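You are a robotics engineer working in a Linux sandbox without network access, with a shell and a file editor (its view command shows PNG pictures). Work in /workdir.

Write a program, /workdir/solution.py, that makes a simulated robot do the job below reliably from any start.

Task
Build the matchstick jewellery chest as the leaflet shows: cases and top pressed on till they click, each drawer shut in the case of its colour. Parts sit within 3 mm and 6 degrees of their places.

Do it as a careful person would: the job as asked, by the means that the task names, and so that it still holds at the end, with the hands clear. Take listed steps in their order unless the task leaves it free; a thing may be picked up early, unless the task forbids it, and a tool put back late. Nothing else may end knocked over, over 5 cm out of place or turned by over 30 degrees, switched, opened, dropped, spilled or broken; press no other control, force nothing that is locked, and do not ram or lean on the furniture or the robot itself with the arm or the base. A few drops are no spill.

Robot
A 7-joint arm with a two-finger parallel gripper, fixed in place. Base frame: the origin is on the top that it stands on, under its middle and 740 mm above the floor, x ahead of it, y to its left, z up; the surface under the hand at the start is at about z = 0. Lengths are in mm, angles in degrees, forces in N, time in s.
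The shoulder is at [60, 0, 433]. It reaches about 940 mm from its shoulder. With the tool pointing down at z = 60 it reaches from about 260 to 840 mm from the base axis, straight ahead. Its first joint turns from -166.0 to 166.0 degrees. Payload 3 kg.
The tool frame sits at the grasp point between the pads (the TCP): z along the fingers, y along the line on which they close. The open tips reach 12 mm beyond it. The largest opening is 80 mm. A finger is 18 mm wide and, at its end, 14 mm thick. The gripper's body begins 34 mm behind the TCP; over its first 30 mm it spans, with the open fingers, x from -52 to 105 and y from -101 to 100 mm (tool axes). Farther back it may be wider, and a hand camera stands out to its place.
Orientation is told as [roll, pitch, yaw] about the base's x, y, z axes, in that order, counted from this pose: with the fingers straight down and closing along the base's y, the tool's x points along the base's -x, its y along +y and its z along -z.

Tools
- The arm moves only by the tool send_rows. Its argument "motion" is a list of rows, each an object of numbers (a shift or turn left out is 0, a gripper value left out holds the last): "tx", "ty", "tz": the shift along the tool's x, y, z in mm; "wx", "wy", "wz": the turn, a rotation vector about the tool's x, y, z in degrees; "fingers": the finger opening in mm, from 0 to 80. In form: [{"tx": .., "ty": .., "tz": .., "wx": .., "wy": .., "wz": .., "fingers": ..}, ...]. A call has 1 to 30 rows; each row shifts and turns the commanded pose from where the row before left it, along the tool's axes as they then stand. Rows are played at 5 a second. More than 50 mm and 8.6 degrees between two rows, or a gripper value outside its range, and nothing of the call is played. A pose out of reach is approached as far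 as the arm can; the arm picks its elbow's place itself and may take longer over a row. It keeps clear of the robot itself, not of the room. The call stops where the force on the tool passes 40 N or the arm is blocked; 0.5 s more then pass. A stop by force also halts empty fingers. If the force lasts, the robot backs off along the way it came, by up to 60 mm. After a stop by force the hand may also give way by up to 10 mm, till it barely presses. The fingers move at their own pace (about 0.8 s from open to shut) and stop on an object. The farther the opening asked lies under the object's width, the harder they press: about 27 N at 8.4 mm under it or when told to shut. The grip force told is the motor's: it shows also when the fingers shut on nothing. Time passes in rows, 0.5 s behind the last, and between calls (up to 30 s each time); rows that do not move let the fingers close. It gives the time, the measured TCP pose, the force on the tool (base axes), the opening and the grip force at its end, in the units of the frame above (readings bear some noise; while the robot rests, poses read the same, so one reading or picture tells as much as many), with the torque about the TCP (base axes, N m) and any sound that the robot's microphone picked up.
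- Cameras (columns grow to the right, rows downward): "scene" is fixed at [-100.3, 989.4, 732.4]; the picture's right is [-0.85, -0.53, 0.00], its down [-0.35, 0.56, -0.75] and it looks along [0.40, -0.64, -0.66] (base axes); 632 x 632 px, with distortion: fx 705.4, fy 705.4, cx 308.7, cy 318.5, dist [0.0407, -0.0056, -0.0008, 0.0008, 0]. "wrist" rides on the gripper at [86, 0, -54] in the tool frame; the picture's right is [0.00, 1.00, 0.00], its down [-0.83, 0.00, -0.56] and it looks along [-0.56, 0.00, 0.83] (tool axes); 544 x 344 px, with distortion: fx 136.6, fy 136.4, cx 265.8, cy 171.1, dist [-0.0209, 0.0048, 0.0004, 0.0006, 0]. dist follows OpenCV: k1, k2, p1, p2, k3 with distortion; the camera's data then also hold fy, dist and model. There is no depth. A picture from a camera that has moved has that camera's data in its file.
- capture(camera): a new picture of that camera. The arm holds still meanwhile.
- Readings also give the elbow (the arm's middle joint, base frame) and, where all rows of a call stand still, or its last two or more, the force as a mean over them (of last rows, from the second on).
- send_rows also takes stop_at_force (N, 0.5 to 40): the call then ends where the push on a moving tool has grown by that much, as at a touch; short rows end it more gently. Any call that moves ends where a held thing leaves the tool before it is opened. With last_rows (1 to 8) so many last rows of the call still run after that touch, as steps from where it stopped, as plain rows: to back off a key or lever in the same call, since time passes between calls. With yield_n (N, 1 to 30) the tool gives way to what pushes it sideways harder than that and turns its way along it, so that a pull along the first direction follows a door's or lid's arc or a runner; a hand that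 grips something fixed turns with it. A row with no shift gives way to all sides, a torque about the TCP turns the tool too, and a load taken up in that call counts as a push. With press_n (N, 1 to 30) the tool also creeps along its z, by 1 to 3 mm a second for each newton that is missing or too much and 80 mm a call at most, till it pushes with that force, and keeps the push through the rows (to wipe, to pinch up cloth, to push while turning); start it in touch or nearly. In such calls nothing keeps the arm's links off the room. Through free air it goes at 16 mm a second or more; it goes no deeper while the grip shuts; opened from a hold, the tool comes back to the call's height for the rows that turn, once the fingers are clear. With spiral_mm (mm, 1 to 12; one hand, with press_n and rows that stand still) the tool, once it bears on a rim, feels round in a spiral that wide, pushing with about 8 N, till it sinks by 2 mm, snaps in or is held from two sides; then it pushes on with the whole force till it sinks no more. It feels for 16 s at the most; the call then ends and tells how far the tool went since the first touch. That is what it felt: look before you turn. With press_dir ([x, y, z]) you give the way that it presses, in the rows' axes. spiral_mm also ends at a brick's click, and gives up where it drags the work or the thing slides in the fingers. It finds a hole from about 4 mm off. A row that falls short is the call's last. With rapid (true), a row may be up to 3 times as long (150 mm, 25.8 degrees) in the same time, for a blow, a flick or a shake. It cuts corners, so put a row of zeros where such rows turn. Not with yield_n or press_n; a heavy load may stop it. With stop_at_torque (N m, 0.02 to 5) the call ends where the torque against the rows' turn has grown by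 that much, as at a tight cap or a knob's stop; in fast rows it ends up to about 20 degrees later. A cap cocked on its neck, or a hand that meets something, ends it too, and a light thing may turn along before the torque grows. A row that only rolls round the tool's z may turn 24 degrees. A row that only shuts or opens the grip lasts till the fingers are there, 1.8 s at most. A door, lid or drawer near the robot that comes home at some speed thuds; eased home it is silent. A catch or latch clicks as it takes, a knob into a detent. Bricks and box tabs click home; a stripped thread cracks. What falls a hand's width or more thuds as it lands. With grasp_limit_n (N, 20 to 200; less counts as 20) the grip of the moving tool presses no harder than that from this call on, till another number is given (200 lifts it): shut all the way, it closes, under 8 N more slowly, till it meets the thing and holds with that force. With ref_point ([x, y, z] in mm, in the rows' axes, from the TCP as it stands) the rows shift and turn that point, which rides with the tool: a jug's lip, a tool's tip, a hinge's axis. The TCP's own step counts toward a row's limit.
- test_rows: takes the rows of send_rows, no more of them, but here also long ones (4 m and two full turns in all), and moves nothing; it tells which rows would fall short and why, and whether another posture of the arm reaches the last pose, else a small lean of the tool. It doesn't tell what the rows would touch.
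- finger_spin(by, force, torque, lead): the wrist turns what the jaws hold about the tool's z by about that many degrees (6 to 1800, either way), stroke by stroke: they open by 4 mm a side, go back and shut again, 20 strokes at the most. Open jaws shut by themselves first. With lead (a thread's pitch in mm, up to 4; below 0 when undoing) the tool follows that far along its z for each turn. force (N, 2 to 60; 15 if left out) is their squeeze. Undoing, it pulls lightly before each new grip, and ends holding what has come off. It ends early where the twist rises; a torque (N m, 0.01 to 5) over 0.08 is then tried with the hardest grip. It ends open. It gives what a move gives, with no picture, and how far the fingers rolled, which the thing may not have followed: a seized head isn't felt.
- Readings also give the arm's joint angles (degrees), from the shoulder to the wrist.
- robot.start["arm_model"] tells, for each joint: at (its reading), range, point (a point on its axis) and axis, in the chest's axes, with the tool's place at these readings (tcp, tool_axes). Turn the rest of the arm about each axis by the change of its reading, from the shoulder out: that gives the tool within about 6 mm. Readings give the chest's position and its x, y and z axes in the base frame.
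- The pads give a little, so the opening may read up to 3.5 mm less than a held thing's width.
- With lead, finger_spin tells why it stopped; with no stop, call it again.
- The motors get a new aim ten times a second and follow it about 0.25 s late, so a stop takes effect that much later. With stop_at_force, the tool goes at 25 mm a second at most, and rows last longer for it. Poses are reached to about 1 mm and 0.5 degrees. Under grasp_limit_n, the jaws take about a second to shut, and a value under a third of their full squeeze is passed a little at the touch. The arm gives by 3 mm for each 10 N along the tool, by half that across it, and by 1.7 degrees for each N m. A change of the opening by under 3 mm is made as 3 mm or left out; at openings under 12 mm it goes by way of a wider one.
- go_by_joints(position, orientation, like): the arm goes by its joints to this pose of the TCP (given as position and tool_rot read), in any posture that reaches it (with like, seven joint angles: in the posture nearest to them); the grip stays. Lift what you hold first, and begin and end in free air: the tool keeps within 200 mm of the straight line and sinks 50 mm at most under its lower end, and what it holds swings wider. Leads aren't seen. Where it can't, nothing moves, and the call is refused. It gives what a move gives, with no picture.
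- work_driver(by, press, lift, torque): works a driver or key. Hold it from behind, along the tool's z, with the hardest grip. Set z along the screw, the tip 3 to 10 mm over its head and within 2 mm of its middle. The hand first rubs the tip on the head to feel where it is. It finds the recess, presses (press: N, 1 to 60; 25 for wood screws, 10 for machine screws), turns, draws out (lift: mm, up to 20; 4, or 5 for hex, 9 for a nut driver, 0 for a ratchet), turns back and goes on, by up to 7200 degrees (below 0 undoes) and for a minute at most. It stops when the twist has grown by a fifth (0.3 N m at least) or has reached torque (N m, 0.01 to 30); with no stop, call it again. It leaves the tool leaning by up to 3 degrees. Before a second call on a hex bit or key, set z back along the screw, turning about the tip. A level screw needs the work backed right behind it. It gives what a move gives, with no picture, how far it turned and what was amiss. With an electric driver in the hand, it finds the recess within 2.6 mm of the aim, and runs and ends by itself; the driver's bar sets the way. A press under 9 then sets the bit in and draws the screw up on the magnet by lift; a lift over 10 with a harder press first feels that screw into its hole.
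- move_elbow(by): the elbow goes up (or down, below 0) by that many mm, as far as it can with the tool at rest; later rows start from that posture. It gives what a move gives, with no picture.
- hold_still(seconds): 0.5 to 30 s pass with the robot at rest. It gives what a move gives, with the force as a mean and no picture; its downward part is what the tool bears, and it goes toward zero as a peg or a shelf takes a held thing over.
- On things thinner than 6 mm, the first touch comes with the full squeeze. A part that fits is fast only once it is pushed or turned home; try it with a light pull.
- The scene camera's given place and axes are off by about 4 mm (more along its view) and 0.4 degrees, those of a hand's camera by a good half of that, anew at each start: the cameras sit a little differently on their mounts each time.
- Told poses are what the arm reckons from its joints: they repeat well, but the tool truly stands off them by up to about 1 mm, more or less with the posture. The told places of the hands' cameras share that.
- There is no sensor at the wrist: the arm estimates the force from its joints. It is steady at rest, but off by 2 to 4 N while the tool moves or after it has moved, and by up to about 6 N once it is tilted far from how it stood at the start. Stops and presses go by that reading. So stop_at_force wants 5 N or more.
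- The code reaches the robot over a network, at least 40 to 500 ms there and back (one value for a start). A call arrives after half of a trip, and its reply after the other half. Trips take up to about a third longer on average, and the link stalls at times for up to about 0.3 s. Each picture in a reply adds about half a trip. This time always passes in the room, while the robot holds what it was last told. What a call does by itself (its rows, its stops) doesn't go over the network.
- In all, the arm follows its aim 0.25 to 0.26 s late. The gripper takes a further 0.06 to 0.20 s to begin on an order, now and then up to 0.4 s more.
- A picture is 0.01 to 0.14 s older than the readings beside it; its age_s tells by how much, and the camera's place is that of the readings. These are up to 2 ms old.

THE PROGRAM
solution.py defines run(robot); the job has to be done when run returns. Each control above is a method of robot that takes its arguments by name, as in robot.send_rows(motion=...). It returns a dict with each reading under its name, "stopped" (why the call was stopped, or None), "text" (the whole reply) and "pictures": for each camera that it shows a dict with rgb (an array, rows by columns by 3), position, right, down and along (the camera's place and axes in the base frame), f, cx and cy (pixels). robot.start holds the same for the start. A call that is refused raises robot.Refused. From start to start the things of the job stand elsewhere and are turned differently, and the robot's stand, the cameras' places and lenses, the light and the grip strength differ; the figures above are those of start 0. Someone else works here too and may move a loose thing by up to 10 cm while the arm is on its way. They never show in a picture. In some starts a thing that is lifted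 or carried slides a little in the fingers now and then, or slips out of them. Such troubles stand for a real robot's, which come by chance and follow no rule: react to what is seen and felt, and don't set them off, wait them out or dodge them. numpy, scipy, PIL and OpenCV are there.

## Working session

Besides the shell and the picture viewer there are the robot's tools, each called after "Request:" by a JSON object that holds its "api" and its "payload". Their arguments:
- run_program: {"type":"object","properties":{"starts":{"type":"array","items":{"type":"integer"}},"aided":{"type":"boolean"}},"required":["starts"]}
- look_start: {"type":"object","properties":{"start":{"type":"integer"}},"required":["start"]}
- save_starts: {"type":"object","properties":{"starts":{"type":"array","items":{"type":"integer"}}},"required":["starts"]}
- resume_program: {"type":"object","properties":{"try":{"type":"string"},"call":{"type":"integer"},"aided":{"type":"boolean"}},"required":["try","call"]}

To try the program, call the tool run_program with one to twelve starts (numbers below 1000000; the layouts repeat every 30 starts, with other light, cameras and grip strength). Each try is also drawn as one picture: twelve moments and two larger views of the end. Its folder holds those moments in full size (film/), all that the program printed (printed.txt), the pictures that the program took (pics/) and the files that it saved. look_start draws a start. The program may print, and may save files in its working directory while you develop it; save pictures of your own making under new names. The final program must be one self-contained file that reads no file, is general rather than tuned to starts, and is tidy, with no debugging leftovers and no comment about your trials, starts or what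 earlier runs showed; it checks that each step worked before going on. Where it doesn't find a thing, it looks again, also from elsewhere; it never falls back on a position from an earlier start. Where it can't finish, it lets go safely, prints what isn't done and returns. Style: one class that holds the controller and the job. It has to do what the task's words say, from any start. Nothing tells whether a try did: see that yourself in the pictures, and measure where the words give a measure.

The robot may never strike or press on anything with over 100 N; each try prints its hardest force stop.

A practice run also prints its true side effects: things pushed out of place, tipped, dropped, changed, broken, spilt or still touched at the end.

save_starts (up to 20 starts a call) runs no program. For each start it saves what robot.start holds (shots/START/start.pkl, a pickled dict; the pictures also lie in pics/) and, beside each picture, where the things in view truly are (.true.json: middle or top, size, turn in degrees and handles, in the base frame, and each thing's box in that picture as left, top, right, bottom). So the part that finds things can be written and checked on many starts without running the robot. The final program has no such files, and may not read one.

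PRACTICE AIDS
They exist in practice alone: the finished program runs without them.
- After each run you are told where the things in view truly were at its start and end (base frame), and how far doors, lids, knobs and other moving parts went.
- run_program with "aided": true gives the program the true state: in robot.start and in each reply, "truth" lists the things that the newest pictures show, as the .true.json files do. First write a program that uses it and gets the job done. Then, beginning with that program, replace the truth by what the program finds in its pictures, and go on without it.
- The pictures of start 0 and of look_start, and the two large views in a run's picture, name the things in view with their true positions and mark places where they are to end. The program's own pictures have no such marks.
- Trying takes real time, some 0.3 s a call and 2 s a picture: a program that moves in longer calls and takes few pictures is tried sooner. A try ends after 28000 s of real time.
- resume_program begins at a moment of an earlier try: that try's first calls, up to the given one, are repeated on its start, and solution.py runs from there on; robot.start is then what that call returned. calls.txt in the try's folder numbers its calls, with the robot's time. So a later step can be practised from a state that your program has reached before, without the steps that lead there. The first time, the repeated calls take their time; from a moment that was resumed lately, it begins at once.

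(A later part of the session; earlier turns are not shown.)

```bash
cd /workdir/dev/v2; ls -la; wc -l *.py; cat geo.py
```

```text
total 1956
drwxr-xr-x 2 agent agent    4096 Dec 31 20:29 .
drwxr-xr-x 4 agent agent    4096 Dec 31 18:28 ..
-rw-r--r-- 1 agent agent    7826 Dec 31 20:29 b2.py
-rw-r--r-- 1 agent agent    6808 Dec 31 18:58 bundle.py
-rw-r--r-- 1 agent agent    1758 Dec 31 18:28 common.py
-rw-r--r-- 1 agent agent    2311 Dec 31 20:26 dims.json
-rw-r--r-- 1 agent agent    2175 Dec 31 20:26 dims_old.json
-rw-r--r-- 1 agent agent    1368 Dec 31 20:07 exp1.py
-rw-r--r-- 1 agent agent    2623 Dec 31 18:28 geo.py
-rw-r--r-- 1 agent agent   39049 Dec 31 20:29 job.py
-rw-r--r-- 1 agent agent   64370 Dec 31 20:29 lib.py
-rw-r--r-- 1 agent agent     404 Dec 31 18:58 make.py
-rw-r--r-- 1 agent agent     696 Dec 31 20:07 mkres.py
-rw-r--r-- 1 agent agent    3791 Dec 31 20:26 models.py
-rw-r--r-- 1 agent agent     322 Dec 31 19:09 only_survey.py
-rw-r--r-- 1 agent agent     725 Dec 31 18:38 res.py
-rw-r--r-- 1 agent agent    1987 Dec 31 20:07 res_state.py
-rw-r--r-- 1 agent agent 1554119 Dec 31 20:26 resid.pkl
-rw-r--r-- 1 agent agent    6489 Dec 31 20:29 spy.py
-rw-r--r-- 1 agent agent  131470 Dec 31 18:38 state.pkl
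-rw-r--r-- 1 agent agent   29362 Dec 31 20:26 state2.pkl
-rw-r--r-- 1 agent agent    1827 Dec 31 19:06 sv.py
-rw-r--r-- 1 agent agent     629 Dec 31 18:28 t1.py
-rw-r--r-- 1 agent agent    1495 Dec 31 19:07 t10.py
-rw-r--r-- 1 agent agent     774 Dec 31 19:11 t11.py
-rw-r--r-- 1 agent agent    1028 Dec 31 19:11 t12.py
-rw-r--r-- 1 agent agent     822 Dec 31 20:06 t13.py
-rw-r--r-- 1 agent agent    1170 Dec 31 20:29 t14.py
-rw-r--r-- 1 agent agent    1636 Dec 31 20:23 t15.py
-rw-r--r-- 1 agent agent     895 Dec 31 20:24 t16.py
-rw-r--r-- 1 agent agent    1049 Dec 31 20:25 t17.py
-rw-r--r-- 1 agent agent     725 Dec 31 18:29 t2.py
-rw-r--r-- 1 agent agent     923 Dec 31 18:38 t3.py
-rw-r--r-- 1 agent agent    1441 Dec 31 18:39 t4.py
-rw-r--r-- 1 agent agent    1232 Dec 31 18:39 t5.py
-rw-r--r-- 1 agent agent     997 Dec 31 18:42 t6.py
-rw-r--r-- 1 agent agent    1363 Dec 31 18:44 t7.py
-rw-r--r-- 1 agent agent    2488 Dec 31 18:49 t8.py
-rw-r--r-- 1 agent agent     857 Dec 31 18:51 t9.py
-rw-r--r-- 1 agent agent   17662 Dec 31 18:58 vis.py
   102 b2.py
    99 bundle.py
    31 common.py
    24 exp1.py
    76 geo.py
   769 job.py
  1226 lib.py
     6 make.py
    14 mkres.py
    44 models.py
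     9 only_survey.py
    13 res.py
     7 res_state.py
    88 spy.py
    30 sv.py
    14 t1.py
    19 t10.py
    13 t11.py
    19 t12.py
    10 t13.py
    16 t14.py
    22 t15.py
    15 t16.py
    17 t17.py
    12 t2.py
    13 t3.py
    26 t4.py
    18 t5.py
    18 t6.py
    20 t7.py
    31 t8.py
    15 t9.py
   336 vis.py
  3172 total
import itertools

import cv2
import numpy as np
from numpy.linalg import inv, norm
from scipy.sparse import csr_matrix
from scipy.sparse.csgraph import dijkstra
from scipy.spatial import cKDTree
from scipy.spatial.transform import Rotation


def frame(position=(0, 0, 0), yaw=0, pitch=0, roll=0):
    pose = np.eye(4)
    pose[:3, :3] = Rotation.from_euler('xyz', [roll, pitch, yaw], degrees=True).as_matrix()
    pose[:3, 3] = position
    return pose


DOWN = np.diag([-1.0, 1.0, -1.0, 1.0])


def tool(position, yaw=0, pitch=0, roll=0):
    return frame(position, yaw, pitch, roll) @ DOWN


def shifted(pose, by):
    pose = pose.copy()
    pose[:3, 3] += by
    return pose


def heading(pose):
    return np.degrees(np.arctan2(-pose[0, 1], pose[1, 1]))


def turn_between(a, b):
    return Rotation.from_matrix(a[:3, :3].T @ b[:3, :3]).as_rotvec(degrees=True)


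def blend(a, b, shares):
    poses = np.tile(np.eye(4), (len(shares), 1, 1))
    poses[:, :3, 3] = a[:3, 3] + np.outer(shares, b[:3, 3] - a[:3, 3])
    turns = Rotation.from_rotvec(np.outer(shares, turn_between(a, b)), degrees=True)
    poses[:, :3, :3] = a[:3, :3] @ turns.as_matrix()
    return poses


def rows_through(poses):
    rows = []
    for a, b in zip(poses, poses[1:]):
        values = [*(a[:3, :3].T @ (b[:3, 3] - a[:3, 3])), *turn_between(a, b)]
        rows.append(dict(zip(('tx', 'ty', 'tz', 'wx', 'wy', 'wz'), map(float, values))))
    return rows


def box(x, y, z, pose=np.eye(4)):
    spans = np.array([x, y, z], float)
    return pose @ frame(spans.mean(1)), np.abs(spans[:, 1] - spans[:, 0]) / 2


def gaps(poses_a, halves_a, poses_b, halves_b):
    """Clearances between two broadcast sets of boxes, by their separating axes."""
    turn_a = np.swapaxes(poses_a[..., :3, :3], -1, -2)
    turn = turn_a @ poses_b[..., :3, :3]
    size = np.abs(turn)
    shift = (turn_a @ (poses_b[..., :3, 3] - poses_a[..., :3, 3])[..., None])[..., 0]
    faces_a = np.abs(shift) - halves_a - (size * halves_b[..., None, :]).sum(-1)
    faces_b = np.abs((turn * shift[..., None]).sum(-2)) - halves_b - (size * halves_a[..., None]).sum(-2)
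    i, j = [1, 2, 0], [2, 0, 1]
    edges = (np.abs(shift[..., j, None] * turn[..., i, :] - shift[..., i, None] * turn[..., j, :])
             - halves_a[..., i, None] * size[..., j, :] - halves_a[..., j, None] * size[..., i, :]
             - halves_b[..., None, i] * size[..., j] - halves_b[..., None, j] * size[..., i])
    edges = np.where(size < 0.999, edges / np.sqrt(np.maximum(1 - turn ** 2, 1e-6)), -np.inf)
    return np.maximum(np.maximum(faces_a.max(-1), faces_b.max(-1)), edges.max((-1, -2)))
```

```bash
cd /workdir/dev/v2; cat vis.py
```

```text
from geo import *
from scipy.ndimage import map_coordinates

COLOURS = ('red', 'green', 'blue', 'yellow')
TINTS = {'room': (170, 170, 170), 'hand': (150, 150, 150), 'mat': (55, 58, 62), 'glass': (45, 47, 50),
         'wood': (179, 122, 66), 'sticks': (114, 80, 44), 'pale': (175, 132, 78), 'brown': (95, 55, 31), 'dark': (28, 19, 11),
         'felt': (60, 15, 12), 'red': (120, 25, 16), 'green': (30, 70, 24), 'blue': (24, 36, 95), 'yellow': (160, 122, 25)}
STUFF = {name: k for k, name in enumerate(TINTS)}
PAINT = np.array(list(TINTS.values()), float)


def moved(pose, points):
    return points @ pose[:3, :3].T + pose[:3, 3]


def prism(stuff, bottom, top):
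    after = np.roll(bottom, -1, 0)
    axis = np.cross(bottom[1] - bottom[0], bottom[2] - bottom[1])
    normals = np.r_[np.cross(after - bottom, top - bottom), [-axis, axis]]
    normals /= norm(normals, axis=1, keepdims=True)
    offsets = (normals * np.r_[bottom, bottom[:1], top[:1]]).sum(1)
    edges = np.stack([np.r_[bottom, top, bottom], np.r_[after, np.roll(top, -1, 0), top]], 1)
    return np.c_[normals, offsets], edges, STUFF[stuff]


def block(stuff, x, y, z):
    (x0, x1), (y0, y1), z = (np.sort(s) if np.ndim(s) else (-s, s) for s in (x, y, z))
    return prism(stuff, *(np.array([(x0, y0, h), (x1, y0, h), (x1, y1, h), (x0, y1, h)], float) for h in z))


def turned(stuff, radii, z, pose=np.eye(4), sides=16):
    angles = np.arange(sides) * 2 * np.pi / sides
    return prism(stuff, *(moved(pose, np.c_[r * np.cos(angles), r * np.sin(angles), np.full(sides, h)])
                          for r, h in zip(radii, z)))


def shape(*solids):
    planes, edges, stuffs = zip(*solids)
    counts = [len(p) for p in planes]
    edges = np.concatenate(edges)
    middle = (edges.min((0, 1)) + edges.max((0, 1))) / 2
    return {'planes': np.concatenate(planes), 'firsts': np.cumsum([0] + counts[:-1]), 'edges': edges,
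            'solid': np.repeat(np.arange(len(counts)), counts), 'stuff': np.array(stuffs),
            'solids': solids, 'middle': middle, 'radius': norm(edges - middle, axis=2).max()}


def cast(bodies, origin, rays):
    """Depth, stuff, normal and body that each unit ray meets first."""
    depth, normal = np.full(len(rays), np.inf), np.zeros((len(rays), 3))
    stuff, body = np.zeros(len(rays), int), np.full(len(rays), -1)
    for k, (model, pose) in enumerate(bodies):
        middle = moved(pose, model['middle']) - origin
        near = np.flatnonzero(middle @ middle - np.maximum(rays @ middle, 0) ** 2 < model['radius'] ** 2)
        if not len(near):
            continue
        normals = model['planes'][:, :3] @ pose[:3, :3].T
        slope = rays[near] @ normals.T + 1e-12
        reach = (model['planes'][:, 3] - normals @ (origin - pose[:3, 3])) / slope
        entries = np.where(slope < 0, reach, -np.inf)
        enter = np.maximum.reduceat(entries, model['firsts'], 1)
        leave = np.minimum.reduceat(np.where(slope > 0, reach, np.inf), model['firsts'], 1)
        enter[(enter > leave) | (enter < 0)] = np.inf
        first = enter.min(1) < depth[near] - 1e-6
        near, solid = near[first], enter[first].argmin(1)
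        face = np.where(model['solid'] == solid[:, None], entries[first], -np.inf).argmax(1)
        depth[near], normal[near], stuff[near], body[near] = enter[first].min(1), normals[face], model['stuff'][solid], k
    return depth, stuff, normal, body


def develop(shot):
    lens = np.array([[shot['f'], 0, shot['cx']], [0, shot['fy'], shot['cy']], [0, 0, 1]])
    maps = cv2.initUndistortRectifyMap(lens, np.array(shot['dist']), None, lens, shot['rgb'].shape[1::-1], cv2.CV_32FC1)
    place = np.eye(4)
    place[:3, :3] = Rotation.from_matrix(np.array([shot['right'], shot['down'], shot['along']]).T).as_matrix()
    place[:3, 3] = shot['position']
    rgb = cv2.remap(shot['rgb'].astype(np.float32), *maps, cv2.INTER_CUBIC, borderMode=cv2.BORDER_REPLICATE)
    rgb = np.maximum(rgb, 0)
    return {'rgb': rgb, 'likeness': likeness(rgb), 'lens': lens, 'place': place, 'hand': place}


def project(view, points):
    seen = moved(inv(view['place']), points) @ view['lens'].T
    return seen[..., :2] / np.maximum(seen[..., 2:], 1)


def rays_of(view, pixels):
    rays = np.c_[pixels, np.ones(len(pixels))] @ inv(view['lens']).T @ view['place'][:3, :3].T
    return rays / norm(rays, axis=1, keepdims=True)


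def within(view, pixels, margin=0):
    return ((pixels >= margin) & (pixels <= np.array(view['rgb'].shape[1::-1]) - 1 - margin)).all(-1)


def outline(view, model, pose, others):
    """Points on the visible edges of a body, the directions across them, their runs and the stuffs on both sides."""
    ends, origin = moved(pose, model['edges']), view['place'][:3, 3]
    counts = np.clip(np.rint(norm(np.diff(project(view, ends), axis=1)[:, 0], axis=1) / 1.5), 1, 240).astype(int)
    edge = np.repeat(np.arange(len(ends)), counts)
    share = (np.arange(len(edge)) - (np.cumsum(counts) - counts)[edge] + 0.5) / counts[edge]
    tangents = (ends[:, 1] - ends[:, 0])[edge]
    points = ends[edge, 0] + share[:, None] * tangents
    across, distance = unit(np.cross(tangents, points - origin)), norm(points - origin, axis=1)
    met = cast([(model, pose)] + others, origin, unit(np.r_[points - 0.04 * across, points + 0.04 * across] - origin))
    depth, stuff, normal, body = (a.reshape(2, len(edge), *a.shape[1:]) for a in met)
    keep = (((np.abs(depth - distance) < 0.6) & (body == 0)).any(0) & (depth > distance - 0.6).all(0)
            & ((stuff[0] != stuff[1]) | ((normal[0] * normal[1]).sum(1) < 0.7) | (depth.max(0) > distance + 6))
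            & (stuff != STUFF['hand']).all(0) & within(view, project(view, points), 3))
    marks = np.c_[edge, (share * np.ceil(counts / 8)[edge]).astype(int), stuff.T][keep]
    marks, run = np.unique(marks, axis=0, return_inverse=True)
    return points[keep], across[keep], run.ravel(), marks[:, 2:], edge[keep], share[keep]


def unit(vectors):
    return vectors / (norm(vectors, axis=-1, keepdims=True) + 1e-9)


def steps_seen(view, model, pose, others, reach):
    """For each run of edge points: the offsets (pixels) and strengths of the colour steps that the picture shows near it."""
    points, across, run, stuffs, edge, share = outline(view, model, pose, others)
    if not len(run):
        return None
    pixels = project(view, points)
    way = (project(view, points + 0.1 * across) - pixels) / 0.1
    offsets = np.arange(-reach - 1.25, reach + 1.3, 0.5)
    spots = (pixels[:, None] + offsets[:, None] * unit(way)[:, None]).astype(np.float32)
    counts = np.bincount(run)
    mean = csr_matrix((1 / counts[run], (run, np.arange(len(run)))))
    profile = (mean @ cv2.remap(view['rgb'], spots, None, cv2.INTER_CUBIC).reshape(len(run), -1)).reshape(len(counts), -1, 3)
    change = profile[:, 3:] - profile[:, :-3]
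    level = norm(profile[:, 3:] + profile[:, :-3], axis=2) / 2
    expected = unit(np.array([PAINT[stuffs[:, 1]] * shade - PAINT[stuffs[:, 0]] for shade in (0.55, 1, 1.8)]))
    step = np.maximum(np.einsum('rkc,src->srk', change, expected).max(0), 1e-3)
    before, here, after = step[:, :-2], step[:, 1:-1], step[:, 2:]
    peak = (here > before) & (here >= after)
    offsets = offsets[2:-3] + 0.25 + 0.25 * (after - before) / np.maximum(2 * here - before - after, 1e-6) * peak
    contrast = here * (here / (norm(change, axis=2)[:, 1:-1] + 1e-2)) / (8 + 0.15 * level[:, 1:-1] + 12 / np.sqrt(counts)[:, None])
    return {'offsets': offsets, 'strengths': peak * contrast ** 2 / (1 + contrast ** 2), 'weights': np.minimum(counts / 8, 1),
            'rates': mean @ (np.c_[across, np.cross(points, across)] * norm(way, axis=1, keepdims=True)),
            'mean': mean, 'edge': edge, 'share': share, 'n3': across * norm(way, axis=1, keepdims=True), 'points': points, 'stuffs': stuffs, 'run': run}


def levers(about):
    """The twist in the base frame that each shift (mm) and turn (degree) in the given frame makes."""
    turn = about[:3, :3] * np.radians(1)
    return np.block([[about[:3, :3], np.cross(about[:3, 3], turn.T).T], [np.zeros((3, 3)), turn]])


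def twist(values):
    pose = frame(values[:3])
    pose[:3, :3] = Rotation.from_rotvec(values[3:], degrees=True).as_matrix()
    return pose


def pull(seen, expected, width):
    """Each run's likeliest offset near the expected one, and its weight."""
    likely = seen['strengths'] * np.exp(-0.5 * ((seen['offsets'] - expected[:, None]) / width) ** 2)
    best = likely.argmax(1)[:, None]
    return np.take_along_axis(seen['offsets'], best, 1)[:, 0], likely.max(1) * seen['weights']


def refine(views, model, pose, about, spread, prior, reaches=(3, 2), mount=(0,) * 6):
    """Fits pose to the pictures. It may shift and turn in the frame about by spread, counted from prior."""
    scales = np.r_[spread, mount]
    start = inv(about) @ pose @ inv(prior) @ about
    state = np.r_[start[:3, 3], turn_between(np.eye(4), start), np.zeros(6)]
    for reach in reaches:
        here = about @ twist(state[:6])
        pose, found = here @ inv(about) @ prior, []
        for view in views:
            view = {**view, 'place': view['hand'] @ twist(state[6:]) @ inv(view['hand']) @ view['place']}
            seen = steps_seen(view, model, pose, view['others'], reach)
            if seen:
                seen['rates'] = seen['rates'] @ np.c_[levers(here), -levers(view['hand'])]
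                found.append(seen)
        if not found:
            return {'pose': pose, 'score': 0, 'support': 0, 'mount': np.eye(4), 'doubt': np.array(spread), 'runs': 0}
        seen = {key: np.concatenate([s[key] for s in found]) for key in ('offsets', 'strengths', 'weights', 'rates')}
        rates, change = seen['rates'] * scales, np.zeros(12)
        for width in np.linspace(reach / 2, reach / 3, 5):
            offsets, weights = pull(seen, rates @ change, width)
            normal = rates.T @ (rates * weights[:, None]) * GAIN + np.eye(12)
            change = np.linalg.solve(normal, rates.T @ (weights * offsets) * GAIN - state / np.maximum(scales, 1e-3) * (scales > 0))
        state = state + change * scales
    total = seen['weights'].sum()
    return {'pose': about @ twist(state[:6]) @ inv(about) @ prior, 'score': weights.sum() - BASE * total, 'support': weights.sum() / total,
            'mount': twist(state[6:]), 'doubt': (np.sqrt(np.diag(inv(normal))) * scales)[:6], 'runs': total}


GAIN, BASE = 2., 0.15


def search(view, model, pose, about, spread, reach, tries=6, draw=np.random.default_rng(0)):
    """The best fit among the likeliest poses within reach (pixels) of pose."""
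    seeds = [pose]
    seen = steps_seen(view, model, pose, view['others'], reach)
    if seen:
        rates = seen['rates'] @ levers(about)
        changes = draw.uniform(-1, 1, (6000, 6)) * spread * draw.uniform(0.3, 2, (6000, 1))
        grid = np.arange(-reach - 3, reach + 3.1, 0.5)
        table = np.stack([pull(seen, np.full(len(rates), offset), 1.2)[1] for offset in grid], 1)
        offsets = changes @ rates.T
        scores = table[np.arange(len(rates)), np.clip(np.rint(2 * (offsets - grid[0])), 0, len(grid) - 1).astype(int)].sum(1)
        for _ in range(tries):
            best = scores.argmax()
            seeds.append(about @ twist(changes[best]) @ inv(about) @ pose)
            scores[np.sqrt(((offsets - offsets[best]) ** 2).mean(1)) < 1.8] = -1
    return max((refine([view], model, seed, about, spread, pose, (4, 3, 2)) for seed in seeds), key=score)


def chroma(rgb):
    logs = np.log(rgb + 8)
    return logs[..., 0] - logs[..., 1] + 1j * (logs[..., 2] - logs[..., 1])


def likeness(rgb):
    """How much each pixel looks like each stuff, from 0 to 1."""
    rgb = cv2.GaussianBlur(rgb, (0, 0), 0.6)
    colour = chroma(rgb)
    plain = colour[np.abs(colour) < 0.25]
    colour = colour - np.median(plain.real) - 1j * np.median(plain.imag)
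    grey = np.exp(-0.5 * (np.abs(colour) / 0.16) ** 2)
    maps = []
    for name, tint in zip(TINTS, chroma(PAINT)):
        width = {'green': 0.5, 'blue': 0.6, 'red': 0.33, 'felt': 0.4, 'yellow': 0.17}.get(name, 0.24)
        hue = np.exp(-0.5 * (np.angle(colour * np.conj(tint)) / width) ** 2)
        maps.append(grey if abs(tint) < 0.2 else hue * (1 - grey))
    bright = np.log(rgb.mean(2) + 8)
    dark = np.clip(0.1 + np.percentile(bright, 15) - bright, 0, 0.7) / 0.7
    maps[STUFF['dark']] = np.maximum(dark, 0.15 * (1 - grey))
    maps[STUFF['sticks']] *= 1 - 0.6 * dark
    return np.array(maps, np.float32)


def sprite(model, way):
    """Points on and around a body as seen from a direction, with their stuffs and weights."""
    if way not in model.setdefault('sprites', {}):
        toward = unit(np.array(way, float))
        side = unit(np.cross(toward, (0.01, 0.02, 1)))
        axes = np.array([side, np.cross(toward, side)])
        flat = (model['edges'][:, 0] - model['middle']) @ axes.T
        grid = np.mgrid[-1:1:60j, -1:1:60j].reshape(2, -1).T * (np.abs(flat).max(0) * 1.25 + 5)
        origin = model['middle'] + 8 * model['radius'] * toward
        rays = unit(model['middle'] + grid @ axes - origin)
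        depth, stuff, _, body = cast([(model, np.eye(4))], origin, rays)
        points = origin + rays * np.where(body < 0, 8 * model['radius'], depth)[:, None]
        gap = cKDTree(grid[body == 0]).query(grid)[0]
        stuff[(body < 0) & ((gap < 2) | (gap > 7))] = -1
        kinds, counts = np.unique(stuff[stuff >= 0], return_counts=True)
        counts = (1.6 * np.sqrt(counts)).astype(int)
        shuffled = np.random.default_rng(0).permutation(len(stuff))
        chosen = np.concatenate([shuffled[stuff[shuffled] == kind][:count] for kind, count in zip(kinds, counts)])
        weights = counts * np.where(kinds >= STUFF['red'], 2.5, 1)
        model['sprites'][way] = points[chosen], stuff[chosen], counts, weights / weights.sum()
    return model['sprites'][way]


def resemblance(view, model, poses):
    ways = np.einsum('ni,nij->nj', view['place'][:3, 3] - poses[:, :3, 3] - poses[:, :3, :3] @ model['middle'], poses[:, :3, :3])
    ways = np.rint(4 * unit(ways)).astype(int)
    codes = ways @ (100, 10, 1)
    cameras = (view['lens'] @ inv(view['place'])[:3] @ poses).astype(np.float32)
    scores = np.zeros(len(poses))
    height, width = view['rgb'].shape[:2]
    for code in np.unique(codes):
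        group = np.flatnonzero(codes == code)
        points, stuff, counts, weights = sprite(model, tuple(ways[group[0]]))
        x, y, z = np.moveaxis(cameras[group] @ np.c_[points, np.ones(len(points))].T.astype(np.float32), 1, 0)
        z = np.maximum(z, 1)
        x, y = np.clip(x / z + 0.5, 0, width - 1).astype(int), np.clip(y / z + 0.5, 0, height - 1).astype(int)
        means = np.add.reduceat(view['likeness'][stuff, y, x], np.cumsum(counts) - counts, 1) / counts
        scores[group] = np.exp(np.log(0.1 + 0.9 * means) @ weights)
    return scores


def hunt(view, model, seeds, jitter, count, draw=np.random.default_rng(0)):
    """The poses, slid and turned on the level from the seeds, at which the picture looks most like the body."""
    if not len(seeds):
        return []
    scores = resemblance(view, model, seeds)
    best = []
    while len(best) < 3 * count and scores.max() > 0:
        best.append(seeds[scores.argmax()])
        scores[(norm(seeds[:, :3, 3] - best[-1][:3, 3], axis=1) < 4 * jitter)
               & ((seeds[:, :3, :3] * best[-1][:3, :3]).sum((1, 2)) > 2.6)] = 0
    best = np.array(best)
    for share in (1, 0.6, 0.3):
        changes = draw.normal(0, share, (60, 3)) * (jitter, jitter, 6)
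        changes[0] = 0
        trials = np.repeat(best[:, None], 60, 1)
        trials[..., :3, :3] = Rotation.from_euler('z', changes[:, 2:], degrees=True).as_matrix() @ trials[..., :3, :3]
        trials[..., :2, 3] += changes[:, :2]
        scores = resemblance(view, model, trials.reshape(-1, 4, 4)).reshape(len(best), 60)
        best = trials[np.arange(len(best)), scores.argmax(1)]
    scores = scores.max(1)
    return [best[k] for k in np.argsort(-scores)[:count] if scores[k] > 0.45]


def score(fit):
    return fit['score']


def spread_over(places, rests, turn):
    """Every resting pose at every place and every heading."""
    turned_rests = np.array([frame(yaw=yaw) @ rest for rest in rests for yaw in range(0, 360, turn)])
    poses = np.repeat(turned_rests[None], len(places), 0)
    poses[..., :3, 3] += places[:, None]
    return poses.reshape(-1, 4, 4)


def joined(*bodies):
    solids = []
    for model, pose in bodies:
        for planes, edges, stuff in model['solids']:
            normals = planes[:, :3] @ pose[:3, :3].T
            solids.append((np.c_[normals, planes[:, 3] + normals @ pose[:3, 3]], moved(pose, edges), stuff))
    return shape(*solids)


def among(view, others, hiding=()):
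    """The view, with the pixels that the bodies in hiding account for made neutral."""
    mask = np.zeros(view['rgb'].shape[:2], np.uint8)
    for model, pose in hiding:
        for _, edges, _ in model['solids']:
            corners = np.clip(project(view, moved(pose, edges[:, 0])), -5000, 5000)
            cv2.fillConvexPoly(mask, cv2.convexHull(np.rint(corners).astype(np.int32)), 1)
    return {**view, 'others': others, 'likeness': np.where(mask, np.float32(0.3), view['likeness']),
            'colourful': np.where(mask, 0, 1 - view['likeness'][0])}


def colourful(view, places, size):
    """Those places at which the picture shows something with colour that is not accounted for."""
    pixels = project(view, places)
    inside = within(view, pixels, 4)
    x, y = pixels[inside].astype(int).T
    return places[inside][cv2.blur(view['colourful'], (size, size))[y, x] > 0.2]
```

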